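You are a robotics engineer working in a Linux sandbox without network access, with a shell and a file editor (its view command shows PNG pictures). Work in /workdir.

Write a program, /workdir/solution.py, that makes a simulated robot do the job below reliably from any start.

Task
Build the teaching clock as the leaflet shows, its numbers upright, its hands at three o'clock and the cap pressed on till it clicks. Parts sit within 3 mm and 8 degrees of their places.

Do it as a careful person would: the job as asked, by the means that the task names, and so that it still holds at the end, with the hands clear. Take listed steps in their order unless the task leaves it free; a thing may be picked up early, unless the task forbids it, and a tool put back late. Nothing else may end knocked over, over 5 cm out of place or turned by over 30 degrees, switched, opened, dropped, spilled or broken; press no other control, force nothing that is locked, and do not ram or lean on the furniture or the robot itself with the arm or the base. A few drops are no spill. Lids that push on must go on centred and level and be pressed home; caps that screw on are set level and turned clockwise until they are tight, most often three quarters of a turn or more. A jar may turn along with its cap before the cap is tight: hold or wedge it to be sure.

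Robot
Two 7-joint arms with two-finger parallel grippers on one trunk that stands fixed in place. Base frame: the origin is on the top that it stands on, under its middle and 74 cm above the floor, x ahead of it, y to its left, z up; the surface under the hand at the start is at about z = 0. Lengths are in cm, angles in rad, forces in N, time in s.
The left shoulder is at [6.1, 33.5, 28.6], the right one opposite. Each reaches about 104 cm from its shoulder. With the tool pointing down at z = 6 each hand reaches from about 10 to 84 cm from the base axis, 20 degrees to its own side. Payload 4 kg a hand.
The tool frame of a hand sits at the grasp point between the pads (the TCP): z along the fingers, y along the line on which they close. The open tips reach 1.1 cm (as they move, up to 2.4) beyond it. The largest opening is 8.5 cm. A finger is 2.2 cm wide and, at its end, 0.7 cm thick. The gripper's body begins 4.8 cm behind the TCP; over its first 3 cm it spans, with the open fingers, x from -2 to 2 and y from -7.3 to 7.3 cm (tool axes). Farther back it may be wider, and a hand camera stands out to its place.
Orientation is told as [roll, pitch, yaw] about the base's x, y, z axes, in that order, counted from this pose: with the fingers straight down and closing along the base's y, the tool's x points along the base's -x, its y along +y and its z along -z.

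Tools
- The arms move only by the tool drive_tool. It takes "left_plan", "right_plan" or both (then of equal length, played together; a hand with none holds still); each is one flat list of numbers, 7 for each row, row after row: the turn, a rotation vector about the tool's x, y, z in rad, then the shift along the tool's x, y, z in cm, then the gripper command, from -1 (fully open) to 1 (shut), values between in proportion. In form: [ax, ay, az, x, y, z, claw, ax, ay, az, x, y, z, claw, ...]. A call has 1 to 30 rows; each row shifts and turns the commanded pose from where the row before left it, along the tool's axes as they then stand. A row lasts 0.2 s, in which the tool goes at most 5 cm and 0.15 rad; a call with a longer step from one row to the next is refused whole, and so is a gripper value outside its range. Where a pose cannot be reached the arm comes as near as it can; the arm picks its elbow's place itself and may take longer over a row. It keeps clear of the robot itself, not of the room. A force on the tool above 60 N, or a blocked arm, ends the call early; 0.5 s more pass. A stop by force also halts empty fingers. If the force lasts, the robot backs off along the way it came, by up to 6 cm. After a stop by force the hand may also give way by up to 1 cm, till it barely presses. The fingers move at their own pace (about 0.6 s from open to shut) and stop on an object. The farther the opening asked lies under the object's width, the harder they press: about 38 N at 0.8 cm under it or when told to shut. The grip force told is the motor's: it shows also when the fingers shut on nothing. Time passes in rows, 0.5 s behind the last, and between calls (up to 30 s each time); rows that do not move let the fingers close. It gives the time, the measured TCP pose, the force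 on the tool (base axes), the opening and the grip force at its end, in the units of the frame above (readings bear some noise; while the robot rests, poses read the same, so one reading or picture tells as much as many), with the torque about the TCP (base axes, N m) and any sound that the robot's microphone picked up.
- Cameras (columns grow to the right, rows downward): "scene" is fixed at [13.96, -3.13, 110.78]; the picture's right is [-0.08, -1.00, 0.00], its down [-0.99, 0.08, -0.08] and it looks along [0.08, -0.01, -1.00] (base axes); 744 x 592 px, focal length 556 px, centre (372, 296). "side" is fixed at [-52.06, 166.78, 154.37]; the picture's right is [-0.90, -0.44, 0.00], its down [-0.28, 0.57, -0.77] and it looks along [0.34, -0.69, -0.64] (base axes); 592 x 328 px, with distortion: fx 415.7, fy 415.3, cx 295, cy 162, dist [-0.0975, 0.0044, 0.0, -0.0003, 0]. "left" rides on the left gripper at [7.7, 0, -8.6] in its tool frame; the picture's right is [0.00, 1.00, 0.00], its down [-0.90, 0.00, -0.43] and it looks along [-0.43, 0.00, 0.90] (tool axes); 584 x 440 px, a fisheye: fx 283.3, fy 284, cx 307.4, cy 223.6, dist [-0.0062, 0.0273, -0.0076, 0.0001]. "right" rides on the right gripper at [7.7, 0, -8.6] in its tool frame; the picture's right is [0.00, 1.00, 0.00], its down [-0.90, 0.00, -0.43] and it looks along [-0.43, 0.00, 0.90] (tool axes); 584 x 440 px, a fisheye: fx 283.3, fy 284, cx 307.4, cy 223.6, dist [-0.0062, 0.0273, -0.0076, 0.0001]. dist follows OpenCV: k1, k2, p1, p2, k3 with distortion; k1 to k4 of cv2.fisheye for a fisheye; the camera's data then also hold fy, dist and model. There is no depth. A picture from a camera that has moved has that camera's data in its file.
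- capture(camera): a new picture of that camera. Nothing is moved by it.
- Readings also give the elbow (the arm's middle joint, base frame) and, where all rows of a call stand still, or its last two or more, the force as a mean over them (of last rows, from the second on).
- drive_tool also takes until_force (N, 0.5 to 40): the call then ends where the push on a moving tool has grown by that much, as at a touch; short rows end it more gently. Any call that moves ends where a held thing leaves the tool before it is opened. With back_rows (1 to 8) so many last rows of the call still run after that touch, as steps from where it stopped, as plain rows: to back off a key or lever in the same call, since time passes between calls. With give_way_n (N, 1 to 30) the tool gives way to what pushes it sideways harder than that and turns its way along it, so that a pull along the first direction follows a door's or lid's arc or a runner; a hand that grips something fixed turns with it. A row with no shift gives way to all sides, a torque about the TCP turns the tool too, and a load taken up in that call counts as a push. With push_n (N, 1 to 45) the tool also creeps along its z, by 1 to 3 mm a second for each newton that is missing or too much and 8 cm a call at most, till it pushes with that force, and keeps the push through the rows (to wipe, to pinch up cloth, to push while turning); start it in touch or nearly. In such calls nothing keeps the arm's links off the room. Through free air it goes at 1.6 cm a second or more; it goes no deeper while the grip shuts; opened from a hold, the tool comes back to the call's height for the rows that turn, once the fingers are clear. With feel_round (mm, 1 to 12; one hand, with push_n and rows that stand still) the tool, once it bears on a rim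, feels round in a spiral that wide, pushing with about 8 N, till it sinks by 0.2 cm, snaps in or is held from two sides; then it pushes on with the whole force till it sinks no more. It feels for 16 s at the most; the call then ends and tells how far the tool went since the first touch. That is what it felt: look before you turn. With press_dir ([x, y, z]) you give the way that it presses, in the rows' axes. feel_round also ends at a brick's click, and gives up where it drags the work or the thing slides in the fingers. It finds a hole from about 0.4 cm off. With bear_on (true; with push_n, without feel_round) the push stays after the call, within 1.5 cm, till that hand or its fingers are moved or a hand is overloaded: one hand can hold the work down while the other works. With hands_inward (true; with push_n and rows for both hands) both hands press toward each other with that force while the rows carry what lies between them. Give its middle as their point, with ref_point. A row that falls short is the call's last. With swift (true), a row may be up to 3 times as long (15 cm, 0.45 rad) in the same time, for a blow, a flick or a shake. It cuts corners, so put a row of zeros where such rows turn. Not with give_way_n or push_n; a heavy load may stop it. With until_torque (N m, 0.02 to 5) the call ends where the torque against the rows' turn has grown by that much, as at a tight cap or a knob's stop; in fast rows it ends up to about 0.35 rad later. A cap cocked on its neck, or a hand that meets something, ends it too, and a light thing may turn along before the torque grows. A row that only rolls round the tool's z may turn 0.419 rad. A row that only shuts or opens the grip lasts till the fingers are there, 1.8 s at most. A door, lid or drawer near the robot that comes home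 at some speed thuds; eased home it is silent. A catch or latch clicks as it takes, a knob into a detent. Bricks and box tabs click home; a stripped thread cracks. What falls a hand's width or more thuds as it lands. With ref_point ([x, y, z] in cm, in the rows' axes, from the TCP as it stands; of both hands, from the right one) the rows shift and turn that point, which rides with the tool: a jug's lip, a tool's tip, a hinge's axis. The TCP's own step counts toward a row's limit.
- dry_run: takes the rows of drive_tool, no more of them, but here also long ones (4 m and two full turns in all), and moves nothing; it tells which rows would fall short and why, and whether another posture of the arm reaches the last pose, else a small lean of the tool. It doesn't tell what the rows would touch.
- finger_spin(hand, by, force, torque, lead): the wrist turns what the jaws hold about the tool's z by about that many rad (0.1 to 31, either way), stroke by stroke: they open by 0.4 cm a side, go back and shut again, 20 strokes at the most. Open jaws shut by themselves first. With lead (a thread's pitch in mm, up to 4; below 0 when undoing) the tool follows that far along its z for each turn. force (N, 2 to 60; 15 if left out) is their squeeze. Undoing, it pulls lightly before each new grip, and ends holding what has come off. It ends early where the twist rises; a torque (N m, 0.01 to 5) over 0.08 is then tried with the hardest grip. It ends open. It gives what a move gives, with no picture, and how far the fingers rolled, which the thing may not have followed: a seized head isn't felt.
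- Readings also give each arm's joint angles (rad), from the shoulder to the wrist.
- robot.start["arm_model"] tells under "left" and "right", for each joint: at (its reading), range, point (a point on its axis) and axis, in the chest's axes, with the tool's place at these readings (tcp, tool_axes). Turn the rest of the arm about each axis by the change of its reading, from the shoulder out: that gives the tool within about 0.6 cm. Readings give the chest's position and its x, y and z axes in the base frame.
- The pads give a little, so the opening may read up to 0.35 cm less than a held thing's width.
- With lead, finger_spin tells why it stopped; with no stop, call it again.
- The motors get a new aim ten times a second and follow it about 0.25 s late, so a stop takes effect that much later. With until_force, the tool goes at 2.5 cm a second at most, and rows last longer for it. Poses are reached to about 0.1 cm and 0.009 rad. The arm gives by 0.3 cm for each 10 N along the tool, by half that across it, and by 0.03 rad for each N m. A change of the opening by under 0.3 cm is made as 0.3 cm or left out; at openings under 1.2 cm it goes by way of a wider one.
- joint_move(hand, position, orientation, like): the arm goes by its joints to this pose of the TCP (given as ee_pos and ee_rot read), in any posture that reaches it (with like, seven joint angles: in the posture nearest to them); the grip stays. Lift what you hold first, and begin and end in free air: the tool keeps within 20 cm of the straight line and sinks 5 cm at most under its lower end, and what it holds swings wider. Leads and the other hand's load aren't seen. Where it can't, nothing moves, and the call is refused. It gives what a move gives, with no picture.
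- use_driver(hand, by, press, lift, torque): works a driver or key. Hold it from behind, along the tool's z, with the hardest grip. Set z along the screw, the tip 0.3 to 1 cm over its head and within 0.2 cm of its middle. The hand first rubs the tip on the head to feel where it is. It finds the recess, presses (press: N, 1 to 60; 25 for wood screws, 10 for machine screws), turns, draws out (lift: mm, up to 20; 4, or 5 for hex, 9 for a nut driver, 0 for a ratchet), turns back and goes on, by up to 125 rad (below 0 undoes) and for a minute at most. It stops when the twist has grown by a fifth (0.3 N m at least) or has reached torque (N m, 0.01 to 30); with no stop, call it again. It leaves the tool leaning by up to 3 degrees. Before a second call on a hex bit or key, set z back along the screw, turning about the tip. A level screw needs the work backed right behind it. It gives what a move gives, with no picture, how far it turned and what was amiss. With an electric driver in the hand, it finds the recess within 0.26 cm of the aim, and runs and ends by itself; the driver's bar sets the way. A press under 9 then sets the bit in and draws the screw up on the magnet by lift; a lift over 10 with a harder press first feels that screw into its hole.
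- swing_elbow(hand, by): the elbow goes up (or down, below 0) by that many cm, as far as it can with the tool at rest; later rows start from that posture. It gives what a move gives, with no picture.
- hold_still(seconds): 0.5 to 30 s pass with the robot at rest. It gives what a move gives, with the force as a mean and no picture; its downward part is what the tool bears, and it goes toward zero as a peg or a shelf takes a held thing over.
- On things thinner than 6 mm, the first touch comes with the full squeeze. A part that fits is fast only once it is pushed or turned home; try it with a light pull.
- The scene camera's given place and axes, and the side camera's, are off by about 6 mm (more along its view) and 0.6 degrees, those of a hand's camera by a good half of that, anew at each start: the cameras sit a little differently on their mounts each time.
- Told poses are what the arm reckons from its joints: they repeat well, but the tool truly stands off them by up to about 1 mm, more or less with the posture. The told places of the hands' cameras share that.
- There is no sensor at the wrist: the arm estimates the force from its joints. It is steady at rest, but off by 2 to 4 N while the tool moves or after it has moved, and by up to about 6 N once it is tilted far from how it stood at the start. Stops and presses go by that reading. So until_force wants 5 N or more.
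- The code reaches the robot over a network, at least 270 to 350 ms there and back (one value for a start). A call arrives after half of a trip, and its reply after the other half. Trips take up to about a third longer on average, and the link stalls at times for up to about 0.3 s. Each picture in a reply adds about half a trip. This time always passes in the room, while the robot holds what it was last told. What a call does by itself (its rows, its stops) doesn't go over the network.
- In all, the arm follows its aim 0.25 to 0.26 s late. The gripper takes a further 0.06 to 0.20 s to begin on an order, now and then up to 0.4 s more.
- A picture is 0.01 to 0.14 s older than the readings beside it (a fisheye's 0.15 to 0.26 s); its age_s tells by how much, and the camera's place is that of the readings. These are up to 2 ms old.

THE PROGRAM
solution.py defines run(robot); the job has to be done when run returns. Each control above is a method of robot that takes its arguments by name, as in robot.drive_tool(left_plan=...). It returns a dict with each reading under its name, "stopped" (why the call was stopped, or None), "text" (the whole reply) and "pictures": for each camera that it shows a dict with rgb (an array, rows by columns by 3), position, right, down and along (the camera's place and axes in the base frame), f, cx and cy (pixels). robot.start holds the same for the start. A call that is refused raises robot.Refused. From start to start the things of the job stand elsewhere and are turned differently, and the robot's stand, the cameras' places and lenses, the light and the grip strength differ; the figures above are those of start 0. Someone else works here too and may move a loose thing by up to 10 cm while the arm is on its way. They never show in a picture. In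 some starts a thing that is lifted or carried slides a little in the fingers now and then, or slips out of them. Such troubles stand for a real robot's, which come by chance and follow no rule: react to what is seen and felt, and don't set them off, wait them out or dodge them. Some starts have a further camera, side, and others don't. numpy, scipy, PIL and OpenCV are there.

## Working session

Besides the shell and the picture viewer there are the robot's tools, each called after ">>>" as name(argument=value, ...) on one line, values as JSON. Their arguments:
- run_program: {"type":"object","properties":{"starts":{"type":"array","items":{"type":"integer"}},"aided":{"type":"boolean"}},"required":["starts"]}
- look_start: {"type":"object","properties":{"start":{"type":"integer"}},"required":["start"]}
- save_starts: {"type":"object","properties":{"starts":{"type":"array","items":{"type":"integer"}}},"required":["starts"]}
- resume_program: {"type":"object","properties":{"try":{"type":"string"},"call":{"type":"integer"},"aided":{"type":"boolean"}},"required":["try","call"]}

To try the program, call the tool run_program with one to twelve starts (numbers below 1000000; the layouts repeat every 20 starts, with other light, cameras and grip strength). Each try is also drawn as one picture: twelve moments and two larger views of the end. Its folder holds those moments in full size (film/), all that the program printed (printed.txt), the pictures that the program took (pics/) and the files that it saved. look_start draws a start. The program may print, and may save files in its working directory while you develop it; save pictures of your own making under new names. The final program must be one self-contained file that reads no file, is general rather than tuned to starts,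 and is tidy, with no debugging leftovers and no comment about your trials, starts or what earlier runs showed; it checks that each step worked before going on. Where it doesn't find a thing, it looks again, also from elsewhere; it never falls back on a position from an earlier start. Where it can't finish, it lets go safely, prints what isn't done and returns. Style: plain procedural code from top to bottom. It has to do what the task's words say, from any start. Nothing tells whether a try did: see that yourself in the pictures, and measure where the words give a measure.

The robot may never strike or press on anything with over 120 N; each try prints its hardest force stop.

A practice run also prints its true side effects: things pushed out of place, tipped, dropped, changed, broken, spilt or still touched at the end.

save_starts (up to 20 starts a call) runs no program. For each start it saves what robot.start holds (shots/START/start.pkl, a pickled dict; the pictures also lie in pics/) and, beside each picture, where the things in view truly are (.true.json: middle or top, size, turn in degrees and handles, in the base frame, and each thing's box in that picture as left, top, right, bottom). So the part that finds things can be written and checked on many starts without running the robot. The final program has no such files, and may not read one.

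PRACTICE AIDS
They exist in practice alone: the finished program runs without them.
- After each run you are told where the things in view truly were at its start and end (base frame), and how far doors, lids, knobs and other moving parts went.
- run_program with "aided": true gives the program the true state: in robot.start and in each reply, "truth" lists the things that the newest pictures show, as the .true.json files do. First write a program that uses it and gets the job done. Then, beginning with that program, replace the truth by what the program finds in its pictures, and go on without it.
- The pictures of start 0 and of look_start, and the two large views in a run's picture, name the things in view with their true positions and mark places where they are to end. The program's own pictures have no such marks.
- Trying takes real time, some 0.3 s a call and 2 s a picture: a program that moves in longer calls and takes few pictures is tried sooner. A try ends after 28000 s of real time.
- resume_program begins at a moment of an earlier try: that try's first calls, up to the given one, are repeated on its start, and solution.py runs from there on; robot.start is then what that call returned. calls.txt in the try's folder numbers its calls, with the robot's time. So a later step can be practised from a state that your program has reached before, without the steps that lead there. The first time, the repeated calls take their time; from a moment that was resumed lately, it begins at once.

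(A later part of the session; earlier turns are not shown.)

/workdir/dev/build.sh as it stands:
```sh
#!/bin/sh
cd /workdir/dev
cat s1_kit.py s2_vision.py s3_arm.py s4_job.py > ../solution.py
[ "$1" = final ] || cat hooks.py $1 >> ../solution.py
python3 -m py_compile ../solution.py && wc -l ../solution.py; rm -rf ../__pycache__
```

```bash
cd /workdir; cat dev/s4_job.py; cat dev/hooks.py; cat dev/rp.py; cat dev/ed.py
```

```text
# ---------------------------------------------------------------- looking around

def scene_view(job):
    for arm in job["arms"]:
        park(job, arm)
    return make_view(job["robot"].capture(camera="scene")["pictures"]["scene"], gains=job["scene_gains"])


def viewpoints(job, arms, point, distance):
    """Tool poses from which a hand's camera looks down on point, the best first."""
    found = []
    for arm in arms:
        room = surroundings(job, arm)
        for yaw in np.arange(-1.6, 1.7, 0.4):
            for pitch in (0.25, 0.45, 0.65):
                T = tool_pose(point, yaw, pitch) @ pose(np.array([0.24, 0, -0.97]) * distance - CAMERA)
                swivel, leeway = best_posture(arm, [T, raised(T, max(TRAVEL_HEIGHT - T[2, 3], 0))])
                if leeway > 0.1 and clearance(T, FULL_GAP, room) > 0:
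                    cost = (pitch - leeway + 0.2 * abs(yaw) + 0.03 * norm(point - arm["shoulder"])
                            + 0.08 * twist(job, arm, T, swivel))
                    found.append(dict(arm=arm, tool=T, swivel=swivel, yaw=yaw, cost=cost))
    return sorted(found, key=lambda viewpoint: viewpoint["cost"])


def look_from(job, choices):
    """The view from the first of these viewpoints that the arm gets to, or None."""
    for viewpoint in choices[:4]:
        arm = viewpoint["arm"]
        take_turn(job, arm)
        arm["gap"] = FULL_GAP
        if travel(job, arm, viewpoint["tool"], viewpoint["swivel"]):
            return look(job, arm)
    return None


def look_at(job, spot, attempt=0, distance=23.0):
    """Looks down on a spot of the table; each attempt does so from another side."""
    choices = viewpoints(job, job["arms"], np.r_[spot[:2], 1.0], distance)
    side = (0, 1.2, -1.2)[attempt % 3]
    return look_from(job, sorted(choices, key=lambda choice: choice["cost"] + 0.6 * abs(choice["yaw"] - side)))


def table_spots(first):
    spots = np.array([(x, y) for x in (18, 36, 52) for y in range(-54, 55, 18)], float)
    return spots[np.argsort(norm(spots - first[:2], axis=1))]


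def set_face(job, face):
    job["face"] = flat(*face[:2, 3], 0, yaw_of(face))
    for part in KIT:
        if part["name"] in job["done"]:
            job["poses"][part["name"]] = job["face"] @ part["seat"]


def find_face(job, scene):
    """Finds the face with the scene camera, or else with a hand's camera, and looks at it closely."""
    face, score = search_face(scene, (35, 0), 30)
    if score < 0.6:
        face, score = search_face(scene_view(job), (35, 0), 30)
    for attempt, spot in enumerate([(20, 0), (20, 20), (20, -20)] * 2):
        if score >= 0.6:
            spot = face[:2, 3]
            job.setdefault("backdrop", face)
        view = look_at(job, spot, attempt, 26.0)
        face, score = search_face(view, spot, 20) if view else (None, 0)
        if score >= 0.6:
            face = fit_face(view, face, play=0.5)[0]
            if face is not None:
                job.setdefault("backdrop", face)
                return set_face(job, face)
    raise Trouble("the clock face was not found")


def calibrate_camera(job, arm):
    """Learns how this hand's camera sits on its mount and its colour cast, from views of the dial."""
    views = []
    for yaw, distance, shift in ((0, 25, 0), (-0.8, 18, 3), (0.8, 18, -3), (1.6, 20, 2), (0, 18, 0), (-0.4, 22, -2)):
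        choices = viewpoints(job, [arm], job["face"][:3, 3] + (0, shift, FACE_TOP), distance)
        view = look_from(job, sorted(choices, key=lambda c: c["cost"] + 2 * abs(c["yaw"] - yaw * arm["side"])))
        views += [view] if view else []
        mount, face = calibrate(views, job["face"]) if len(views) >= 4 else (None, None)
        if mount is not None:
            for view in views:
                view["T"] = view["told"] @ mount
            arm["mount"], arm["gains"] = mount, white_gains(views, face)
            return set_face(job, face)
    raise Trouble(f"the {arm['name']} hand's camera did not see the dial well enough")


def on_leaflet(job, T):
    x, y, _ = carry(inv(job["backdrop"]), T[:3, 3])
    return abs(x) < 24 and y > 15.5


def floors_at(job, T):
    return (FACE_TOP,) if norm(T[:2, 3] - job["face"][:2, 3]) < FACE_RADIUS else (0.0, TRAY_FLOOR)


def standing_pose(job, view, part, rough):
    """The part's pose on the floor beneath it, if the view shows it upright near the rough pose."""
    T, sure = measure_part(view, part, rough)
    floor = min(floors_at(job, T), key=lambda z: abs(z - T[2, 3]))
    if sure < 0.72 or abs(floor - T[2, 3]) > 0.7 or on_leaflet(job, T):
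        return None
    ray = carry(T, np.array([0, 0, part["height"]])) - view["T"][:3, 3]
    return flat(*(T[:3, 3] + ray / ray[2] * (floor - T[2, 3])), yaw_of(T))


def refresh(job, view, spot, half, target):
    """Checks the places of the loose parts around a spot, and looks for those that are not there."""
    for part in KIT:
        known = job["poses"].get(part["name"])
        if part["name"] in job["done"] or known is not None and norm(known[:2, 3] - spot[:2]) > half:
            continue
        T = None if known is None else standing_pose(job, view, part, known)
        if T is None:
            floors = [TRAY_FLOOR] + [FACE_TOP] * bool(norm(spot[:2] - job["face"][:2, 3]) < FACE_RADIUS + half)
            rough = [found for z in floors for found in search_part(view, part, spot[:2], half + 2, z, 2)]
            tries = (standing_pose(job, view, part, T) for T, _ in sorted(rough, key=lambda found: -found[1]))
            T = next((T for T in tries if T is not None), None)
        if T is not None:
            job["poses"][part["name"]] = T
            job["last_seen"][part["name"]] = T[:2, 3]
        elif part is target:
            job["poses"].pop(part["name"], None)


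def scene_spots(job, view, part):
    found = search_part(view, part, (32, 5), 62, TRAY_FLOOR, 5)
    return [T[:2, 3] for T, _ in found if not on_leaflet(job, T)][:3]


def spots_to_search(job, part):
    last = job["last_seen"].get(part["name"])
    if last is not None:
        yield from (last, last)
    yield from np.repeat(scene_spots(job, scene_view(job), part), 2, axis=0)
    yield from table_spots(job["face"][:2, 3] if last is None else last)


def locate(job, part):
    """Looks for a part where it was last seen, where the scene camera suggests, and then everywhere."""
    if part["name"] in job["poses"]:
        return
    for attempt, spot in enumerate(spots_to_search(job, part)):
        view = look_at(job, spot, attempt)
        if view:
            refresh(job, view, spot, 15, part)
        if part["name"] in job["poses"]:
            return
    raise Trouble(f"the {part['name']} was not found")


# ---------------------------------------------------------------- moving a part

def holds(job, plan):
    return abs(reading(job, plan["arm"], "finger_gap") - plan["width"]) < 0.55


def let_go(job, plan):
    arm = plan["arm"]
    set_gap(job, arm, plan["width"] + 0.8)
    drive(job, arm, [raised(aim_of(job, arm), 3.0)], step=1.0)


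def pick(job, part, plan):
    """Takes a last look from just above the part and grips it. Gives its pose in the tool's frame."""
    arm, name = plan["arm"], part["name"]
    planned = job["poses"][name]
    lift = 4.3 - max(part["height"] - 1.15, 0)
    take_turn(job, arm)
    arm["gap"] = plan["opening"]
    if not travel(job, arm, raised(planned @ plan["grip"], lift), plan["swivel"]):
        job["barred"].add((name, plan["key"]))
        return None
    refresh(job, look(job, arm), planned[:2, 3], 9, part)
    start = job["poses"].get(name)
    if start is None or norm(start[:2, 3] - planned[:2, 3]) > 1 or abs(yaw_of(inv(planned) @ start)) > 0.15:
        return None
    things, tool = things_around(job, part), start @ plan["grip"]
    if clearance(tool, plan["opening"], things) <= 0:
        return None
    whole_way = [start, *carry_path(part, start, plan["goal"], things), plan["goal"]]
    if not in_reach(job, arm, [T @ plan["grip"] for T in whole_way]):
        job["barred"].add((name, plan["key"]))
        return None
    if drive(job, arm, [raised(tool, lift - 0.5), tool], step=0.4, until_force=10):
        set_gap(job, arm, 0)
        if holds(job, plan):
            return inv(tcp(job, arm)) @ start
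        set_gap(job, arm, plan["opening"])
    drive(job, arm, [raised(tool, lift)], step=1.0)
    return None


def held_pose(view, part, expected):
    """The pose of the part in the fingers, which may have slid; None if the view does not show it."""
    doubt = (0.5, 0.5, 0.2, 0.01, 0.01, 0.001 if part["round"] else 0.2)
    T, rim, marks = fit_part(view, part, expected, doubt)
    return T if rim > 0.4 and marks > 0.4 else None


def insert(job, part, plan, hold):
    """Lines the held part up with its seat by sight and lowers it in. Tells whether it went in."""
    arm = plan["arm"]
    for _ in range(5):
        if not holds(job, plan):
            return False
        view = look(job, arm)
        seen = held_pose(view, part, tcp(job, arm) @ hold)
        if seen is not None:
            hold = inv(tcp(job, arm)) @ seen
        face = fit_face(view, job["face"])[0]
        if face is None:
            face = job["face"]
        set_face(job, face)
        goal = face @ part["seat"]
        if part["round"]:
            goal = goal @ flat(0, 0, 0, yaw_of(inv(goal) @ tcp(job, arm) @ hold))
        tool, depth = goal @ inv(hold), part["mouth"] - part["seat"][2, 3]
        off = inv(goal) @ tcp(job, arm) @ hold
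        if norm(off[:2, 3]) > 0.4 or norm(turn_of(off)) > 0.06:
            drive(job, arm, [raised(tool, max(off[2, 3], depth + 0.6))], step=1.0)
            continue
        drive(job, arm, [raised(tool, depth + 0.35)], step=1.0)
        drive(job, arm, [raised(tool, 0.05)], step=0.15, until_force=9)
        if tcp(job, arm)[2, 3] - tool[2, 3] < depth - 0.55 and holds(job, plan):
            return True
        drive(job, arm, [raised(tool, depth + 0.8)], step=1.0)
    return False


def is_seated(job, view, part):
    face = fit_face(view, job["face"])[0]
    seat = (job["face"] if face is None else face) @ part["seat"]
    sunk = FACE_TOP - POCKET_FLOOR if part["ink"] else 0.0
    T, rim, marks = fit_part(view, part, seat, (0.3, 0.3, 0.3, 0.03, 0.03, 0.001 if part["round"] else 0.2), sunk)
    off = inv(seat) @ T
    return rim > 0.35 and norm(off[:2, 3]) < 0.3 and abs(off[2, 3]) < 0.4 and norm(turn_of(off)) < 0.1


def install(job, part):
    name = part["name"]
    for _ in range(10):
        locate(job, part)
        start, goal = job["poses"][name], job["face"] @ part["seat"]
        if part["round"]:
            goal = flat(*goal[:3, 3], yaw_of(start))
        plans = [plan for plan in plan_moves(job, part, start, goal) if (name, plan["key"]) not in job["barred"]]
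        if not plans:
            raise Trouble(f"the {name} is out of reach")
        plan = plans[0]
        arm = plan["arm"]
        hold = pick(job, part, plan)
        if hold is None:
            continue
        path = carry_path(part, job["poses"].pop(name), goal, things_around(job, part))
        drive(job, arm, [T @ inv(hold) for T in path], step=3.0)
        inserted = insert(job, part, plan, hold)
        job["last_seen"][name] = (tcp(job, arm) @ hold)[:2, 3]
        if inserted and part is CAP:
            drive(job, arm, [raised(tcp(job, arm), -2.2)], step=0.1, until_force=40)
            drive(job, arm, [raised(tcp(job, arm), 0.0)])
        let_go(job, plan)
        if inserted and is_seated(job, look(job, arm), part):
            job["done"].add(name)
            return set_face(job, job["face"])
    raise Trouble(f"the {name} did not go into its place")


def run(robot):
    job = dict(robot=robot, reply=robot.start, arms=[make_arm(robot.start, name) for name in ("left", "right")],
               face=None, scene_gains=1.0, poses={}, last_seen={}, done=set(), barred=set())
    try:
        picture = robot.start["pictures"]["scene"]
        find_face(job, make_view(picture))
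        for arm in job["arms"]:
            calibrate_camera(job, arm)
        job["scene_gains"] = white_gains([make_view(picture)], job["face"])
        scene = make_view(picture, gains=job["scene_gains"])
        for part in KIT:
            for spot in scene_spots(job, scene, part)[:1]:
                job["last_seen"][part["name"]] = spot
        for part in KIT:
            locate(job, part)
        for part in KIT:
            install(job, part)
    except Trouble as trouble:
        print("Not finished:", trouble)
    for arm in job["arms"]:
        park(job, arm)


# ================================================================ dev hooks
import pickle, time, sys, traceback
np.set_printoptions(precision=2, suppress=True, linewidth=200)
LOG = []
DEV = dict(n=0, truth={}, job=None)
NAMES = ['square','oval','triangle','diamond','pentagon','trapezium','oblong','octagon','half-round','slanted','hexagon','round','hour','spacer','minute','cap']
def _p6(T): return None if T is None else np.r_[T[:3,3], np.degrees(turn_of(T))]
class _Robot:
    def __init__(s, r): s.r = r; s.start = r.start; s.Refused = r.Refused
    def __getattr__(s, k):
        f = getattr(s.r, k)
        def g(**kw):
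            DEV['n'] += 1
            who = '<'.join(fr.name for fr in traceback.extract_stack()[-2:-8:-1] if fr.name not in ('drive','w','_run','run','<module>'))
            try: r = f(**kw)
            except s.r.Refused as e:
                DEV['n'] -= 1; print('   REFUSED', k, who, e); raise
            if k == 'capture':
                job = DEV['job']; c = kw['camera']; arm = [a for a in job['arms'] if a['name'] == c] if job else []
                LOG.append(dict(n=DEV['n'], camera=c, who=who, truth=r.get('truth'), reply={a: b for a, b in job['reply'].items() if a not in ('pictures','truth','arm_model')} if job else None,
                    pic={a: b for a, b in r['pictures'][c].items() if a != 'rgb'}, mount=arm[0]['mount'] if arm else np.eye(4), gains=arm[0]['gains'] if arm else 1.0,
                    face=job and job['face'], poses=job and dict(job['poses']), part=DEV.get('part')))
                print(f"  #{DEV['n']} PIC{len(LOG)} {c} {who}")
            elif k == 'dry_run':
                if 'short' in r['text']: print(f"  #{DEV['n']} dry", r['text'][:300])
            else:
                h = kw.get('hand') or ('left' if 'left_plan' in kw else 'right')
                extra = {a: b for a, b in r.items() if not a.startswith(('left','right','chest','truth','pictures','text','time','stopped'))}
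                print(f"  #{DEV['n']} t{r['time_s']:.0f} {k[:5]} {h[0]} {who[:34]}", np.array(r[h+'_ee_pos']), 'F', np.array(r[h+'_wrist_force']), 'gap', r[h+'_finger_gap'], r[h+'_gripper_force'], *([np.array(r[h+'_joint angles'])] if k == 'joint_move' else []), r['stopped'] or '', extra or '')
                if DEV.get('text') or 'click' in r['text'] or 'thud' in r['text']: print('     TEXT', r['text'][:260].replace('\n', ' | '), '...', r['text'][-200:].replace('\n', ' | '))
            return r
        return g
def _wrap(name, show):
    f = globals().get(name)
    if f is None: return
    def w(*a, **k):
        if a and isinstance(a[0], dict) and 'robot' in a[0]: DEV['job'] = a[0]
        if name == 'install': DEV['part'] = a[1]['name']; print('=====', a[1]['name'])
        r = f(*a, **k); show(r, *a, **k); return r
    globals()[name] = w
_wrap('install', lambda *a: 0)
_wrap('look', lambda *a: 0)
_wrap('scene_view', lambda *a: 0)
_wrap('calibrate_camera', lambda r, job, arm: print('CAL', arm['name'], _p6(arm['mount']), arm['gains'], _p6(job['face'])))
_wrap('plan_moves', lambda r, job, part, s, g, *a: print('  plan', part['name'], _p6(s), len(r), [(p['key'][0], float(p['key'][1]), float(p['key'][2]), int(p['swivel']), round(float(p['cost']), 2)) for p in r[:2]]))
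_wrap('pick', lambda r, *a: print('  pick', 'ok' if r is not None else 'FAILED'))
_wrap('held_pose', lambda r, view, part, e: print('  held', None if r is None else _p6(inv(e) @ r)))
_wrap('is_seated', lambda r, *a: print('  seated', r))
_wrap('insert', lambda r, *a: print('  insert', r))
def _fp(r, view, part, start, doubt, sunk=0.0, **k):
    who = traceback.extract_stack()[-3].name
    if who in ('held_pose', 'is_seated'): print('    fit', who, _p6(inv(start) @ r[0]), np.round(r[1:], 2))
    LOG[-1].setdefault('fits', []).append((who, part['name'], start, r))
_wrap('fit_part', _fp)
def _ff(r, view, face, **k):
    if traceback.extract_stack()[-3].name != 'calibrate': print('    face', None if r[0] is None else _p6(inv(face) @ r[0]), len(r[1]['points']))
_wrap('fit_face', _ff)
def _rf(r, job, view, spot, half, target):
    old = LOG[-1]['poses']
    print('    saw', target['name'], _p6(job['poses'].get(target['name'])), {k: str(_p6(v)[[0,1,2,5]]) for k, v in job['poses'].items() if k not in old or norm(old[k][:3,3]-v[:3,3]) > .35})
_wrap('refresh', _rf)
_run = run
def run(robot):
    try: _run(_Robot(robot))
    finally:
        pickle.dump(LOG, open('log.pk', 'wb')); print('cpu', time.process_time())
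exec(open('/workdir/dev/tv.py').read()); exec(open('/workdir/dev/s3_arm.py').read()); exec(open('/workdir/dev/s4_job.py').read())
import os
PART={p['name']:p for p in KIT}
def p6(T): return None if T is None else np.r_[T[:3,3],np.degrees(turn_of(T))]
class Fake:
    def __init__(s,pic,c): s.d={'pictures':{c:pic}}
    def capture(s,camera): return s.d
def getlog(run):
    d=glob.glob('/workdir/runs/%s*'%run)[0]; L=pickle.load(open(d+'/log.pk','rb'))
    F=sorted(f for f in glob.glob(d+'/pics/*.png') if not os.path.basename(f).startswith('000_'))
    assert len(F)==len(L),(len(F),len(L))
    for k,(e,f) in enumerate(zip(L,F)): e['file']=f; e['k']=k+1; e['run']=os.path.basename(d)
    return L
def getview(e):
    pic=dict(e['pic'],rgb=cv2.imread(e['file'])[...,::-1])
    if e['camera']=='scene': return make_view(pic)
    return look(dict(robot=Fake(pic,e['camera']),reply=e['reply']),dict(name=e['camera'],mount=e['mount'],gains=e['gains']))
def show(v,pts=(),mask=True,label=''):
    im=(v['image'].clip(0,1)*255).astype(np.uint8).copy()
    if mask:
        c,_=cv2.findContours((v['free']>.5).astype(np.uint8),cv2.RETR_LIST,cv2.CHAIN_APPROX_NONE); cv2.drawContours(im,c,-1,(255,0,255),1)
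    for p in pts: cv2.circle(im,(int(round(p[0])),int(round(p[1]))),1,(0,255,255),-1)
    cv2.putText(im,label,(4,16),0,.5,(255,255,255),1)
    return im

def sub(p,pairs):
    p='/workdir/dev/'+p; s=open(p).read()
    for a,b in pairs:
        assert a in s,a
        s=s.replace(a,b)
    open(p,'w').write(s)
def cut(p,a,b,new):
    p='/workdir/dev/'+p; s=open(p).read(); i=s.index(a); j=s.index(b,i) if b else len(s); open(p,'w').write(s[:i]+new+s[j:])
```

```bash
cd /workdir; dev/build.sh
```

```text
1115 ../solution.py
```

>>> run_program(starts=[0,4,9,15], aided=true)

```text
start 0: the program ran to its end; ended at 294 s after 145 calls; force stops 0; side effects: none; picture: runs/008_start0/film.png
truly, at the start (base frame, cm): teaching clock face middle [26.8, 7.0, 2.9], turned -90.0 degrees; oblong number block middle [27.9, 43.4, 1.6], turned -70.0 degrees; oval number block middle [27.9, 36.5, 1.6], turned -125.0 degrees; round number block middle [27.9, 29.6, 1.6], turned -40.0 degrees; pentagon number block middle [22.6, 54.4, 1.2], turned -32.0 degrees; half-round number block middle [21.1, 36.6, 1.6], turned -60.0 degrees; diamond number block middle [21.0, 29.6, 1.6], turned -15.0 degrees; hexagon number block middle [28.2, -16.7, 1.6], turned -110.0 degrees; triangle number block middle [29.4, -23.4, 1.6], turned -70.0 degrees; octagon number block middle [29.5, -30.5, 1.6], turned -145.0 degrees; square number block middle [21.4, -17.4, 1.6], turned -50.0 degrees; trapezium number block middle [22.0, -24.3, 1.6], turned -105.0 degrees; slanted number block middle [22.7, -31.1, 1.6], turned -75.0 degrees; hour hand middle [34.8, 39.7, 0.9], turned -180.0 degrees; spacer ring middle [34.8, 29.7, 0.8], turned -90.0 degrees; minute hand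 middle [36.0, -25.3, 0.9], turned 5.0 degrees
truly, at the end (base frame, cm): teaching clock face middle [26.8, 7.0, 2.9], turned -90.0 degrees; oblong number block middle [27.9, 43.4, 1.6], turned -70.0 degrees; oval number block middle [32.1, -2.2, 2.2], turned -90.0 degrees; round number block middle [27.9, 29.6, 1.6], turned -40.0 degrees; pentagon number block middle [22.6, 54.4, 1.2], turned -32.0 degrees; half-round number block middle [21.1, 36.6, 1.6], turned -60.0 degrees; diamond number block middle [21.0, 29.6, 1.6], turned -15.0 degrees; hexagon number block middle [28.2, -16.7, 1.6], turned -110.0 degrees; triangle number block middle [21.9, -16.7, 1.6], turned -64.0 degrees; octagon number block middle [29.5, -30.5, 1.6], turned -145.0 degrees; square number block middle [36.0, 1.6, 2.2], turned -90.0 degrees; trapezium number block middle [22.0, -24.3, 1.6], turned -105.0 degrees; slanted number block middle [22.7, -31.1, 1.6], turned -75.0 degrees; hour hand middle [34.8, 39.7, 0.9], turned -180.0 degrees; spacer ring middle [34.8, 29.7, 0.8], turned -90.0 degrees; minute hand middle [36.0, -25.3, 0.9], turned 5.0 degrees
.51 0.1 [ 0.01  0.68 -1.27  2.16  0.61  1.16  2.45]  
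  #128 t262 drive r travel<pick<install [ 21.2  -16.22   7.26] F [ 0.7  1.1 -1.4] gap 4.83 0.0  
  #129 PIC34 right look<pick<install
    saw block 3 None {}
  pick FAILED
  #130 t265 drive r rise<travel<look_from<look_at<loca [ 21.2  -16.23  13.97] F [ 1.6  1.1 -3.5] gap 8.51 0.0  
  #131 t268 joint r travel<look_from<look_at<locate<in [ 26.9  -16.95  13.97] F [ 0.4  0.4 -2.4] gap 8.51 0.0 [-0.34  0.68 -1.26  2.13  0.54  1.02  1.91]  
  #132 t269 drive r travel<look_from<look_at<locate<in [ 26.89 -16.95  13.74] F [-0.5 -0.2 -1.8] gap 8.51 0.1  
  #133 PIC35 right look<look_from<look_at<locate<install
    saw block 3 [ 21.4  -16.95   0.4    0.     0.   -64.62] {'block 3': '[ 21.4  -16.95   0.4  -64.62]'}
  plan block 3 [ 21.4  -16.95   0.4    0.     0.   -64.62] 63 [('right', 210.0, 0.3, 0, -1.14), ('right', 270.0, 0.3, 4, -0.92)]
  #134 t273 joint r travel<pick<install [ 21.2  -16.18  14.02] F [ 1.2  1.  -2.4] gap 8.51 0.0 [ 0.01  0.69 -1.27  2.15  0.6   1.17  2.44]  
  #135 t274 drive r travel<pick<install [ 21.13 -16.19   7.28] F [ 0.7  0.2 -1.2] gap 4.83 0.1  
  #136 PIC36 right look<pick<install
    saw block 3 None {}
  pick FAILED
  #137 t277 drive r rise<travel<look_from<look_at<loca [ 21.15 -16.26  14.04] F [ 1.3  1.7 -1.4] gap 8.51 0.1  
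  #138 t279 joint r travel<look_from<look_at<locate<in [ 26.93 -16.95  13.98] F [ 1.8  0.  -1. ] gap 8.51 0.1 [-0.34  0.68 -1.25  2.12  0.53  1.03  1.92]  
  #139 t280 drive r travel<look_from<look_at<locate<in [ 26.9  -16.97  13.76] F [ 0.   0.9 -0.9] gap 8.51 0.2  
  #140 PIC37 right look<look_from<look_at<locate<install
    saw block 3 [ 21.43 -16.94   0.4    0.     0.   -64.53] {'block 3': '[ 21.43 -16.94   0.4  -64.53]'}
  plan block 3 [ 21.43 -16.94   0.4    0.     0.   -64.53] 63 [('right', 210.0, 0.3, 0, -1.15), ('right', 270.0, 0.3, 4, -0.92)]
  #141 t284 joint r travel<pick<install [ 21.26 -16.17  14.08] F [ 1.6  1.4 -2.5] gap 8.51 0.1 [ 0.01  0.68 -1.27  2.16  0.61  1.17  2.45]  
  #142 t286 drive r travel<pick<install [ 21.19 -16.22   7.29] F [-0.2  1.5 -1.9] gap 4.83 0.1  
  #143 PIC38 right look<pick<install
    saw block 3 None {}
  pick FAILED
Not finished: the block 3 did not go into its place
  #144 t288 drive r rise<travel<park [ 21.23 -16.26  14.04] F [ 0.9 -0.4 -1. ] gap 4.83 0.0  
  #145 t293 joint r travel<park<_run_code [ 30.04 -50.04  20.04] F [ 0.   1.1 -1.4] gap 4.83 0.1 [-1.44  0.66 -1.25  1.86  0.48  1.37  2.45]  
cpu 35.655272483

start 4: the program ran to its end; ended at 553 s after 260 calls; force stops 0; side effects: none; picture: runs/008_start4/film.png
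truly, at the start (base frame, cm): teaching clock face middle [21.8, 12.0, 2.9], turned -90.0 degrees; oblong number block middle [24.0, 47.8, 1.6], turned -71.0 degrees; oval number block middle [23.9, 40.9, 1.6], turned -126.0 degrees; round number block middle [23.8, 34.0, 1.6], turned -41.0 degrees; pentagon number block middle [17.3, 47.9, 1.6], turned -106.0 degrees; half-round number block middle [17.1, 41.1, 1.6], turned -61.0 degrees; diamond number block middle [16.9, 34.2, 1.6], turned -16.0 degrees; hexagon number block middle [23.7, -10.1, 1.6], turned -118.0 degrees; triangle number block middle [23.9, -16.9, 1.6], turned -78.0 degrees; octagon number block middle [22.9, -23.9, 1.6], turned -153.0 degrees; square number block middle [16.8, -9.7, 1.6], turned -58.0 degrees; trapezium number block middle [16.4, -16.6, 1.6], turned -113.0 degrees; slanted number block middle [16.0, -23.5, 1.6], turned -83.0 degrees; hour hand middle [30.9, 43.9, 0.9], turned 179.0 degrees; spacer ring middle [30.7, 34.0, 0.8], turned -91.0 degrees; minute hand middle [30.1, -19.7, 0.9], turned -3.0 degrees
truly, at the end (base frame, cm): teaching clock face middle [21.7, 11.9, 2.9], turned -90.0 degrees; oblong number block middle [24.0, 47.8, 1.6], turned -71.0 degrees; oval number block middle [27.0, 2.7, 2.2], turned -91.0 degrees; round number block middle [23.8, 34.0, 1.6], turned -41.0 degrees; pentagon number block middle [17.3, 47.9, 1.6], turned -106.0 degrees; half-round number block middle [17.1, 41.1, 1.6], turned -61.0 degrees; diamond number block middle [16.3, 2.8, 2.2], turned -89.0 degrees; hexagon number block middle [23.7, -10.1, 1.6], turned -118.0 degrees; triangle number block middle [22.1, 1.2, 2.2], turned -91.0 degrees; octagon number block middle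 [22.9, -23.9, 1.6], turned -153.0 degrees; square number block middle [30.8, 6.5, 2.2], turned -91.0 degrees; trapezium number block middle [16.4, -16.6, 1.6], turned -113.0 degrees; slanted number block middle [16.0, -23.5, 1.6], turned -83.0 degrees; hour hand middle [30.9, 43.9, 0.9], turned 179.0 degrees; spacer ring middle [30.7, 34.0, 0.8], turned -91.0 degrees; minute hand middle [30.1, -19.7, 0.9], turned -3.0 degrees
<locate<in [ 28.42 -23.82  14.03] F [-3.4 -0.5  1.9] gap 8.51 0.0 [-0.59  0.67 -1.28  2.16  0.56  1.06  2.1 ]  
  #243 t513 drive r travel<look_from<look_at<locate<in [ 28.42 -23.85  13.78] F [-2.7 -1.1  2.1] gap 8.51 0.1  
  #244 PIC67 right look<look_from<look_at<locate<install
    saw block 5 None {}
  #245 t518 joint r travel<look_from<look_at<locate<in [ 24.93 -18.71  14.01] F [-0.8 -1.2  1.3] gap 8.51 0.0 [-0.12  0.67 -1.32  2.19  0.7   1.17  2.71]  
  #246 t519 drive r travel<look_from<look_at<locate<in [ 24.94 -18.69  13.73] F [-1.1 -0.8  2.3] gap 8.51 0.2  
  #247 PIC68 right look<look_from<look_at<locate<install
    saw block 5 None {}
  #248 t525 joint r travel<park<scene_view<spots_to_se [ 29.99 -50.03  20.02] F [0.7 1.1 0.5] gap 8.51 0.1 [-1.44  0.66 -1.24  1.86  0.48  1.37  2.46]  
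  #249 PIC69 scene scene_view<spots_to_search<locate<install
  #250 t532 joint r travel<look_from<look_at<locate<in [ 26.48 -15.97  14.03] F [-0.1 -0.6  0.3] gap 8.51 0.0 [-0.6   0.6  -1.41  2.33  0.59  0.69  0.74]  
  #251 t533 drive r travel<look_from<look_at<locate<in [ 26.49 -15.98  13.74] F [-1.2  0.1  0.5] gap 8.51 0.1  
  #252 PIC70 right look<look_from<look_at<locate<install
    saw block 5 None {}
  #253 t539 joint r travel<look_from<look_at<locate<in [ 29.96 -10.88  13.97] F [0.2 0.2 0.5] gap 8.51 0.0 [-0.13  0.73 -1.14  1.95  0.52  1.07  1.89]  
  #254 t540 drive r travel<look_from<look_at<locate<in [ 29.99 -10.9   13.75] F [0.3 0.3 0.9] gap 8.51 0.0  
  #255 PIC71 right look<look_from<look_at<locate<install
    saw block 5 [  22.95  -23.75    0.4    -0.     -0.   -154.26] {'block 8': '[  22.93  -24.01    0.   -153.46]', 'block 5': '[  22.95  -23.75    0.4  -154.26]'}
  plan block 5 [  22.95  -23.75    0.4    -0.     -0.   -154.26] 25 [('right', 270.0, 0.3, 0, -0.85), ('right', 270.0, 0.45, 0, -0.33)]
  #256 t545 joint r travel<pick<install [ 23.46 -23.71  13.99] F [-0.9  0.9  0.5] gap 8.51 0.0 [-0.45  0.66 -1.34  2.24  0.57  1.11  2.31]  
  #257 t547 drive r travel<pick<install [ 23.43 -23.72   7.26] F [-0.4 -0.1  3. ] gap 4.37 0.0  
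  #258 PIC72 right look<pick<install
    saw block 5 None {'block 8': '[  22.9   -23.85    0.4  -153.59]'}
  pick FAILED
Not finished: the block 5 did not go into its place
  #259 t549 drive r rise<travel<park [ 23.45 -23.72  14.01] F [-1.4  0.8 -0.1] gap 4.37 0.1  
  #260 t553 joint r travel<park<_run_code [ 30.04 -50.02  19.99] F [-2.1  0.4 -0.1] gap 4.37 0.1 [-1.44  0.66 -1.25  1.86  0.48  1.37  2.45]  
cpu 62.102434403

start 9: the program ran to its end; ended at 500 s after 244 calls; force stops 0; side effects: none; picture: runs/008_start9/film.png
truly, at the start (base frame, cm): teaching clock face middle [21.8, 12.0, 2.9], turned -90.0 degrees; oblong number block middle [23.4, 47.4, 1.6], turned -68.0 degrees; oval number block middle [23.6, 40.5, 1.6], turned -123.0 degrees; round number block middle [23.8, 33.6, 1.6], turned -38.0 degrees; pentagon number block middle [16.7, 47.1, 1.6], turned -103.0 degrees; half-round number block middle [16.8, 40.3, 1.6], turned -58.0 degrees; diamond number block middle [16.9, 33.4, 1.6], turned -13.0 degrees; hexagon number block middle [23.4, -11.4, 1.6], turned -112.0 degrees; triangle number block middle [24.3, -18.1, 1.6], turned -72.0 degrees; octagon number block middle [24.2, -25.2, 1.6], turned -147.0 degrees; square number block middle [16.5, -11.8, 1.6], turned -52.0 degrees; trapezium number block middle [16.9, -18.7, 1.6], turned -107.0 degrees; slanted number block middle [17.3, -25.6, 1.6], turned -77.0 degrees; hour hand middle [30.4, 43.8, 0.9], turned -178.0 degrees; spacer ring middle [30.7, 33.9, 0.8], turned -88.0 degrees; minute hand middle [30.8, -20.3, 0.9], turned 3.0 degrees
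truly, at the end (base frame, cm): teaching clock face middle [21.8, 12.0, 2.9], turned -90.0 degrees; oblong number block middle [23.4, 47.4, 1.6], turned -68.0 degrees; oval number block middle [27.1, 2.8, 2.2], turned -90.0 degrees; round number block middle [23.8, 33.6, 1.6], turned -38.0 degrees; pentagon number block middle [16.7, 47.1, 1.6], turned -103.0 degrees; half-round number block middle [16.8, 40.3, 1.6], turned -58.0 degrees; diamond number block middle [16.5, 2.7, 2.2], turned -90.0 degrees; hexagon number block middle [23.4, -11.4, 1.6], turned -112.0 degrees; triangle number block middle [22.3, 1.3, 2.2], turned -90.0 degrees; octagon number block middle [24.2, -25.2, 1.6], turned -147.0 degrees; square number block middle [30.9, 6.7, 2.2], turned -90.0 degrees; trapezium number block middle [16.9, -18.7, 1.6], turned -107.0 degrees; slanted number block middle [17.3, -25.6, 1.6], turned -77.0 degrees; hour hand middle [30.4, 43.8, 0.9], turned -178.0 degrees; spacer ring middle [30.7, 33.9, 0.8], turned -88.0 degrees; minute hand middle [30.8, -20.3, 0.9], turned 3.0 degrees
stall [ 24.6  -25.02  14.04] F [-2.7  0.2  0.3] gap 8.53 0.1 [-0.47  0.66 -1.33  2.23  0.6   1.14  2.43]  
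  #226 t461 drive r travel<pick<install [ 24.63 -25.09   7.24] F [-0.4  1.4 -0.8] gap 4.37 0.0  
  #227 PIC64 right look<pick<install
    saw block 5 None {}
  pick FAILED
  #228 t464 drive r rise<travel<look_from<look_at<loca [ 24.59 -25.12  14.02] F [-1.9  1.8  0.7] gap 8.53 0.0  
  #229 t466 joint r travel<look_from<look_at<locate<in [ 29.59 -25.13  14.01] F [-2.9  0.1 -0.2] gap 8.53 0.0 [-0.62  0.68 -1.27  2.14  0.57  1.08  2.15]  
  #230 t467 drive r travel<look_from<look_at<locate<in [ 29.62 -25.18  13.72] F [-3.1  0.8  0.1] gap 8.53 0.0  
  #231 PIC65 right look<look_from<look_at<locate<install
    saw block 5 None {}
  #232 t471 joint r travel<look_from<look_at<locate<in [ 26.07 -20.05  13.98] F [-1.5  0.5  0.8] gap 8.53 0.1 [-0.21  0.8  -1.45  2.19  0.8   1.29  2.63]  
  #233 t472 drive r travel<look_from<look_at<locate<in [ 26.08 -20.07  13.74] F [-1.3  0.5 -0.7] gap 8.53 0.0  
  #234 PIC66 right look<look_from<look_at<locate<install
    saw block 5 None {}
  #235 t477 joint r travel<park<scene_view<spots_to_se [ 30.03 -50.05  20.03] F [-2.5  1.5  0.7] gap 8.53 0.2 [-1.45  0.67 -1.26  1.86  0.49  1.37  2.44]  
  #236 PIC67 scene scene_view<spots_to_search<locate<install
  #237 t484 joint r travel<look_from<look_at<locate<in [ 26.2  -16.11  14.02] F [-1.5 -1.2  0.9] gap 8.53 0.0 [-0.62  0.59 -1.42  2.34  0.59  0.68  0.74]  
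  #238 t485 drive r travel<look_from<look_at<locate<in [ 26.24 -16.1   13.73] F [-1.3 -0.3  0.9] gap 8.53 0.1  
  #239 PIC68 right look<look_from<look_at<locate<install
    saw block 5 [  24.1   -25.07    0.4    -0.     -0.   -145.17] {'block 5': '[  24.1   -25.07    0.4  -145.17]'}
  plan block 5 [  24.1   -25.07    0.4    -0.     -0.   -145.17] 49 [('right', 270.0, 0.3, 0, -0.48), ('right', 234.0, 0.3, 0, -0.25)]
  #240 t493 joint r travel<pick<install [ 24.65 -24.92  14.02] F [-2.7  0.2 -0.2] gap 8.53 0.1 [-0.45  0.67 -1.33  2.23  0.61  1.15  2.46]  
  #241 t494 drive r travel<pick<install [ 24.55 -24.97   7.24] F [-2.4 -0.9 -0.2] gap 4.37 0.1  
  #242 PIC69 right look<pick<install
    saw block 5 None {}
  pick FAILED
Not finished: the block 5 did not go into its place
  #243 t496 drive r rise<travel<park [ 24.57 -24.96  13.99] F [-0.7  0.5 -0.8] gap 4.37 0.0  
  #244 t500 joint r travel<park<_run_code [ 30.   -49.97  19.98] F [-1.3  0.6 -0.8] gap 4.37 0.0 [-1.45  0.66 -1.25  1.87  0.48  1.36  2.44]  
cpu 59.682307591

start 15: the program ran to its end; ended at 916 s after 413 calls; force stops 0; side effects: none; picture: runs/008_start15/film.png
truly, at the start (base frame, cm): teaching clock face middle [31.8, 2.0, 2.9], turned -90.0 degrees; oblong number block middle [34.1, 36.9, 1.6], turned -72.0 degrees; oval number block middle [33.9, 30.0, 1.6], turned -127.0 degrees; round number block middle [33.7, 23.1, 1.6], turned -42.0 degrees; pentagon number block middle [27.4, 37.0, 1.6], turned -107.0 degrees; half-round number block middle [15.3, 26.0, 1.2], turned -153.0 degrees; diamond number block middle [26.8, 23.3, 1.6], turned -17.0 degrees; hexagon number block middle [33.4, -21.1, 1.6], turned -113.0 degrees; triangle number block middle [34.2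, -27.9, 1.6], turned -73.0 degrees; octagon number block middle [33.9, -34.9, 1.6], turned -148.0 degrees; square number block middle [26.5, -21.4, 1.6], turned -53.0 degrees; trapezium number block middle [26.8, -28.3, 1.6], turned -108.0 degrees; slanted number block middle [27.0, -35.2, 1.6], turned -78.0 degrees; hour hand middle [40.9, 32.9, 0.9], turned 178.0 degrees; spacer ring middle [40.6, 23.0, 0.8], turned -92.0 degrees; minute hand middle [40.7, -30.1, 0.9], turned 2.0 degrees
truly, at the end (base frame, cm): teaching clock face middle [31.8, 2.0, 2.9], turned -90.0 degrees; oblong number block middle [22.6, 7.2, 2.2], turned -90.0 degrees; oval number block middle [37.1, -7.2, 2.2], turned -90.0 degrees; round number block middle [42.3, 2.0, 2.2], turned -90.0 degrees; pentagon number block middle [22.7, -3.3, 2.2], turned -90.0 degrees; half-round number block middle [31.9, 12.7, 2.2], turned -90.0 degrees; diamond number block middle [26.4, -7.2, 2.2], turned -90.0 degrees; hexagon number block middle [41.0, 7.3, 2.2], turned -90.0 degrees; triangle number block middle [32.4, -8.7, 2.2], turned -90.0 degrees; octagon number block middle [26.5, 11.2, 2.2], turned -90.0 degrees; square number block middle [41.0, -3.3, 2.2], turned -90.0 degrees; trapezium number block middle [21.2, 2.0, 2.2], turned -91.0 degrees; slanted number block middle [37.1, 11.2, 2.2], turned -90.0 degrees; hour hand middle [31.8, 0.6, 2.5], turned -180.0 degrees; spacer ring middle [31.8, 2.0, 3.4], turned -91.0 degrees; minute hand middle [34.5, 2.0, 4.3], turned -90.0 degrees
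park<take_turn<look_from<lo [ 29.98 -50.    20.03] F [1.1 2.2 0.3] gap 8.51 0.1 [-1.44  0.66 -1.25  1.86  0.48  1.37  2.45]  
  #394 t862 joint l travel<look_from<look_at<locate<in [41.56 53.96 13.94] F [0.8 1.5 1.9] gap 8.47 0.1 [-1.11  1.01 -1.3   1.62  0.92  1.55  2.79]  
  #395 t863 drive l travel<look_from<look_at<locate<in [41.48 54.02 13.71] F [2.  1.7 2.4] gap 8.47 0.1  
  #396 PIC93 left look<look_from<look_at<locate<install
    saw cap None {}
  #397 t866 joint l travel<look_from<look_at<locate<in [19.98 59.14 14.  ] F [2.7 0.  2.6] gap 8.47 0.1 [-1.87  0.72 -1.17  1.99  0.59  1.16  2.34]  
  #398 t868 drive l travel<look_from<look_at<locate<in [20.01 59.14 13.71] F [ 2.6 -0.1  2.9] gap 8.47 0.0  
  #399 PIC94 left look<look_from<look_at<locate<install
    saw cap None {}
  #400 t883 joint l travel<look_from<look_at<locate<in [54.02 48.86 13.93] F [2.1 3.1 1.6] gap 8.47 0.1 [-0.64  0.83 -0.86  1.5   0.87  1.3  -2.37]  
  #401 t884 drive l travel<look_from<look_at<locate<in [54.   48.86 13.72] F [2.4 3.2 2. ] gap 8.47 0.1  
  #402 PIC95 left look<look_from<look_at<locate<install
    saw cap None {}
  #403 t900 joint l travel<park<take_turn<look_from<lo [29.98 49.95 19.99] F [3.7 3.1 2.6] gap 8.47 0.1 [-1.44  0.66 -1.25  1.87  0.48  1.37  2.44]  
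  #404 t902 joint r travel<look_from<look_at<locate<in [ 41.54 -54.    13.98] F [ 0.2  1.  -0.2] gap 8.47 0.3 [-1.11  1.01 -1.3   1.62  0.92  1.55  2.79]  
  #405 t903 drive r travel<look_from<look_at<locate<in [ 41.51 -53.99  13.76] F [ 0.4  1.1 -0.5] gap 8.47 0.1  
  #406 PIC96 right look<look_from<look_at<locate<install
    saw cap None {}
  #407 t906 joint r travel<look_from<look_at<locate<in [ 23.47 -54.01  14.03] F [0.2 1.  0.1] gap 8.51 0.1 [-1.6   0.92 -1.52  2.12  0.92  1.44  2.76]  
  #408 t907 drive r travel<look_from<look_at<locate<in [ 23.48 -53.96  13.72] F [0.2 1.4 0.2] gap 8.47 0.0  
  #409 PIC97 right look<look_from<look_at<locate<install
    saw cap None {}
  #410 t912 joint r travel<look_from<look_at<locate<in [ 54.01 -59.12  13.96] F [ 0.3  1.1 -0.5] gap 8.47 0.2 [-0.92  1.   -0.83  1.09  0.49  1.45  2.15]  
  #411 t913 drive r travel<look_from<look_at<locate<in [ 54.   -59.14  13.77] F [ 0.5  0.9 -0.5] gap 8.47 0.1  
  #412 PIC98 right look<look_from<look_at<locate<install
    saw cap None {}
Not finished: the cap was not found
  #413 t916 joint r travel<park<_run_code [ 29.98 -49.95  20.04] F [ 0.2  0.3 -0.1] gap 8.47 0.0 [-1.45  0.66 -1.25  1.87  0.48  1.36  2.45]  
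cpu 44.926989683
```

```bash
cd /workdir; for s in 0 4 9 15; do echo "--- $s"; grep -v "drive\|joint " runs/008_start$s/printed.txt | grep -v "^    fit\|^    face" | cut -c1-230 | head -44; done | head -150
```

```text
--- 0
  #3 PIC1 left look<look_from<look_at<find_face
  #5 PIC2 left look<look_from<calibrate_camera
  #8 PIC3 left look<look_from<calibrate_camera
  #12 PIC4 left look<look_from<calibrate_camera
  #16 PIC5 left look<look_from<calibrate_camera
CAL left [ 0.16 -0.15  0.37  0.03 -0.09  0.09] [0.97 0.99 1.05] [ 26.81   7.01   0.     0.     0.   -89.84]
  #20 PIC6 right look<look_from<calibrate_camera
  #23 PIC7 right look<look_from<calibrate_camera
  #27 PIC8 right look<look_from<calibrate_camera
  #31 PIC9 right look<look_from<calibrate_camera
CAL right [-0.01 -0.33 -0.4   0.13 -0.24 -0.01] [0.97 0.99 1.04] [ 26.78   6.98   0.    -0.    -0.   -90.34]
  #35 PIC10 right look<look_from<look_at<locate
    saw block 1 [ 21.37 -17.42   0.4    0.     0.   -50.4 ] {'block 1': '[ 21.37 -17.42   0.4  -50.4 ]', 'block 3': '[ 28.81 -23.64   0.4  -69.88]', 'block 5': '[  29.42  -30.51    0.4  -145.47]', 'block 6': '[  21.98  -24.25    0
  #39 PIC11 left look<look_from<look_at<locate
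    saw block 2 [  27.87   36.5     0.4    -0.     -0.   -125.32] {'block 2': '[  27.87   36.5     0.4  -125.32]', 'block 4': '[ 21.01  29.58   0.4  -14.78]', 'block 7': '[ 27.85  43.37   0.4  -69.69]', 'block 12': '[ 27.89  29.6 
  #42 PIC12 left look<look_from<look_at<locate
    saw spacer ring [34.78 29.68  0.4   0.    0.    0.  ] {'spacer ring': '[34.78 29.68  0.4   0.  ]'}
===== block 1
  plan block 1 [ 21.37 -17.42   0.4    0.     0.   -50.4 ] 30 [('right', 180.0, 0.3, 0, -1.16), ('right', 180.0, 0.45, 0, -0.72)]
  #46 PIC13 right look<pick<install
    saw block 1 [ 21.39 -17.43   0.4    0.     0.   -49.9 ] {}
  pick ok
  #51 PIC14 right look<insert<install
  held [ 0.05  0.01 -0.02  0.29 -0.08  0.13]
  insert True
  #56 PIC15 right look<install
  seated True
===== block 2
  plan block 2 [  27.86   36.5     0.4    -0.     -0.   -124.72] 17 [('left', 270.0, 0.3, 0, -1.11), ('left', 270.0, 0.45, 0, -0.68)]
  #61 PIC16 left look<pick<install
    saw block 2 [  27.84   36.52    0.4    -0.     -0.   -125.2 ] {}
  pick ok
  #66 PIC17 left look<insert<install
  held [ 0.01 -0.13  0.01  0.21 -0.11  0.35]
  #70 PIC18 left look<insert<install
  held [-0.01  0.06 -0.02  0.18 -0.13 -0.12]
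  insert True
  #75 PIC19 left look<install
  seated True
===== block 3
  plan block 3 [ 28.81 -23.64   0.4    0.     0.   -69.88] 73 [('right', 210.0, 0.3, 0, -1.12), ('right', 90.0, 0.3, 0, -0.82)]
  #80 PIC20 right look<pick<install
    saw block 3 None {'block 8': '[  29.54  -30.51    0.4  -145.09]'}
  pick FAILED
--- 4
  #3 PIC1 left look<look_from<look_at<find_face
  #5 PIC2 left look<look_from<calibrate_camera
  #8 PIC3 left look<look_from<calibrate_camera
  #12 PIC4 left look<look_from<calibrate_camera
  #16 PIC5 left look<look_from<calibrate_camera
CAL left [ 0.56 -0.36 -0.29  0.1  -0.09  0.04] [0.97 0.99 1.05] [ 21.7   11.94   0.    -0.    -0.   -90.47]
  #20 PIC6 right look<look_from<calibrate_camera
  #23 PIC7 right look<look_from<calibrate_camera
  #27 PIC8 right look<look_from<calibrate_camera
  #31 PIC9 right look<look_from<calibrate_camera
CAL right [ 0.06  0.18 -0.35 -0.02 -0.2  -0.14] [0.95 0.98 1.07] [ 21.73  11.96   0.    -0.    -0.   -90.44]
  #35 PIC10 right look<look_from<look_at<locate
    saw block 1 [ 16.88  -9.67   0.4    0.     0.   -58.73] {'block 1': '[ 16.88  -9.67   0.4  -58.73]', 'block 3': '[ 23.33 -16.9    0.4  -78.1 ]', 'block 5': '[  22.92  -23.78    0.4  -159.17]', 'block 6': '[  16.47  -16.52    0
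  #39 PIC11 left look<look_from<look_at<locate
    saw block 2 [  23.86   40.97    0.4    -0.     -0.   -125.88] {'block 2': '[  23.86   40.97    0.4  -125.88]', 'block 4': '[ 16.87  34.2    0.4  -15.62]', 'block 7': '[ 24.    47.84   0.4  -71.05]', 'block 12': '[ 23.74  34.06
  #43 PIC12 right look<look_from<look_at<locate
    saw minute hand [ 29.99 -22.42   0.4    0.     0.    86.63] {'minute hand': '[ 29.99 -22.42   0.4   86.63]'}
===== block 1
  plan block 1 [ 16.88  -9.67   0.4    0.     0.   -58.73] 38 [('right', 180.0, 0.3, 0, -1.08), ('right', 180.0, 0.45, 0, -0.65)]
  #46 PIC13 right look<pick<install
    saw block 1 [ 16.81  -9.63   0.4    0.     0.   -58.56] {}
  pick ok
  #51 PIC14 right look<insert<install
  held [-0.07  0.07  0.08  0.31 -0.08  0.47]
  insert True
  #56 PIC15 right look<install
  seated True
===== block 2
  plan block 2 [  23.86   40.97    0.4    -0.     -0.   -125.88] 4 [('left', 180.0, 0.3, 0, 0.48), ('left', 180.0, 0.45, 0, 0.62)]
  #61 PIC16 left look<pick<install
    saw block 2 [  23.89   40.93    0.4    -0.     -0.   -126.03] {}
  pick ok
  insert False
  #71 PIC17 left look<look_from<look_at<locate<install
    saw block 2 [  25.85   13.98    2.     -0.     -0.   -112.92] {'block 2': '[  25.85   13.98    2.   -112.92]'}
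  plan block 2 [  25.85   13.98    2.     -0.     -0.   -112.92] 48 [('left', 270.0, 0.3, 0, -0.81), ('left', 90.0, 0.3, 4, -0.59)]
  #74 PIC18 left look<pick<install
    saw block 2 [  25.85   13.98    2.     -0.     -0.   -112.2 ] {}
  pick ok
  #79 PIC19 left look<insert<install
  held [-0.1  -0.1  -0.05  0.17 -0.11  0.1 ]
  #83 PIC20 left look<insert<install
  held [ 0.1   0.07 -0.02  0.13 -0.12 -0.22]
  insert True
--- 9
  #3 PIC1 left look<look_from<look_at<find_face
  #5 PIC2 left look<look_from<calibrate_camera
  #8 PIC3 left look<look_from<calibrate_camera
  #12 PIC4 left look<look_from<calibrate_camera
  #16 PIC5 left look<look_from<calibrate_camera
CAL left [ 0.32  0.05  0.01  0.28  0.19 -0.15] [0.93 1.   1.09] [ 21.83  12.02   0.     0.     0.   -89.87]
  #20 PIC6 right look<look_from<calibrate_camera
  #23 PIC7 right look<look_from<calibrate_camera
  #27 PIC8 right look<look_from<calibrate_camera
  #31 PIC9 right look<look_from<calibrate_camera
CAL right [ 0.09 -0.26 -0.26  0.47  0.    0.02] [1.02 0.98 1.  ] [ 21.75  11.98   0.     0.     0.   -89.98]
  #35 PIC10 right look<look_from<look_at<locate
    saw block 1 [ 16.5  -11.79   0.4    0.     0.   -52.  ] {'block 1': '[ 16.5  -11.79   0.4  -52.  ]', 'block 3': '[ 23.73 -18.3    0.4  -71.84]', 'block 5': '[  24.11  -25.16    0.4  -146.21]', 'block 6': '[  16.85  -18.67    0
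  #39 PIC11 left look<look_from<look_at<locate
    saw block 2 [  23.59   40.5     0.4    -0.     -0.   -123.11] {'block 2': '[  23.59   40.5     0.4  -123.11]', 'block 4': '[ 16.96  33.39   0.4  -12.68]', 'block 7': '[ 23.33  47.39   0.4  -67.83]', 'block 12': '[ 23.82  33.6 
  #43 PIC12 right look<look_from<look_at<locate
    saw minute hand [ 30.92 -22.96   0.4    0.     0.    93.08] {'minute hand': '[ 30.92 -22.96   0.4   93.08]'}
===== block 1
  plan block 1 [ 16.5  -11.79   0.4    0.     0.   -52.  ] 32 [('right', 180.0, 0.3, 0, -1.12), ('right', 180.0, 0.45, 0, -0.69)]
  #46 PIC13 right look<pick<install
    saw block 1 [ 16.45 -11.81   0.4    0.     0.   -52.13] {}
  pick ok
  #51 PIC14 right look<insert<install
  held [-0.01  0.08 -0.05  0.06 -0.04  0.54]
  insert True
  #56 PIC15 right look<install
  seated True
===== block 2
  plan block 2 [  23.59   40.5     0.4    -0.     -0.   -123.11] 4 [('left', 180.0, 0.3, 0, 0.48), ('left', 180.0, 0.45, 0, 0.58)]
  #61 PIC16 left look<pick<install
    saw block 2 [  23.6    40.51    0.4    -0.     -0.   -123.21] {}
  pick ok
  #66 PIC17 left look<insert<install
  held [-0.11 -0.02 -0.04  0.5  -0.04  0.7 ]
  insert True
  #71 PIC18 left look<install
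  seated True
===== block 3
  plan block 3 [ 23.77 -18.32   0.4    0.     0.   -71.92] 59 [('right', 210.0, 0.3, 0, -1.14), ('right', 270.0, 0.3, 4, -0.92)]
  #76 PIC19 right look<pick<install
    saw block 3 None {'block 8': '[  24.11  -25.23    0.4  -146.77]'}
  pick FAILED
  #80 PIC20 right look<look_from<look_at<locate<install
    saw block 3 [ 23.75 -18.33   0.4    0.     0.   -71.77] {'block 3': '[ 23.75 -18.33   0.4  -71.77]'}
--- 15
  #3 PIC1 left look<look_from<look_at<find_face
  #5 PIC2 left look<look_from<calibrate_camera
  #8 PIC3 left look<look_from<calibrate_camera
  #12 PIC4 left look<look_from<calibrate_camera
  #16 PIC5 left look<look_from<calibrate_camera
CAL left [ 0.27 -0.26  0.21  0.45  0.28 -0.  ] [0.95 1.   1.06] [ 31.85   2.01   0.    -0.    -0.   -90.19]
  #20 PIC6 right look<look_from<calibrate_camera
  #23 PIC7 right look<look_from<calibrate_camera
  #27 PIC8 right look<look_from<calibrate_camera
  #31 PIC9 right look<look_from<calibrate_camera
CAL right [ 0.68  0.29  0.26  0.18  0.16 -0.05] 1.0 [ 31.81   2.02   0.     0.     0.   -89.87]
  #35 PIC10 right look<look_from<look_at<locate
    saw block 1 [ 26.54 -21.41   0.4    0.     0.   -52.71] {'block 1': '[ 26.54 -21.41   0.4  -52.71]', 'block 3': '[ 33.68 -28.03   0.4  -72.53]', 'block 5': '[  33.96  -34.89    0.4  -166.52]', 'block 6': '[  26.8   -28.29    0
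  #39 PIC11 left look<look_from<look_at<locate
```

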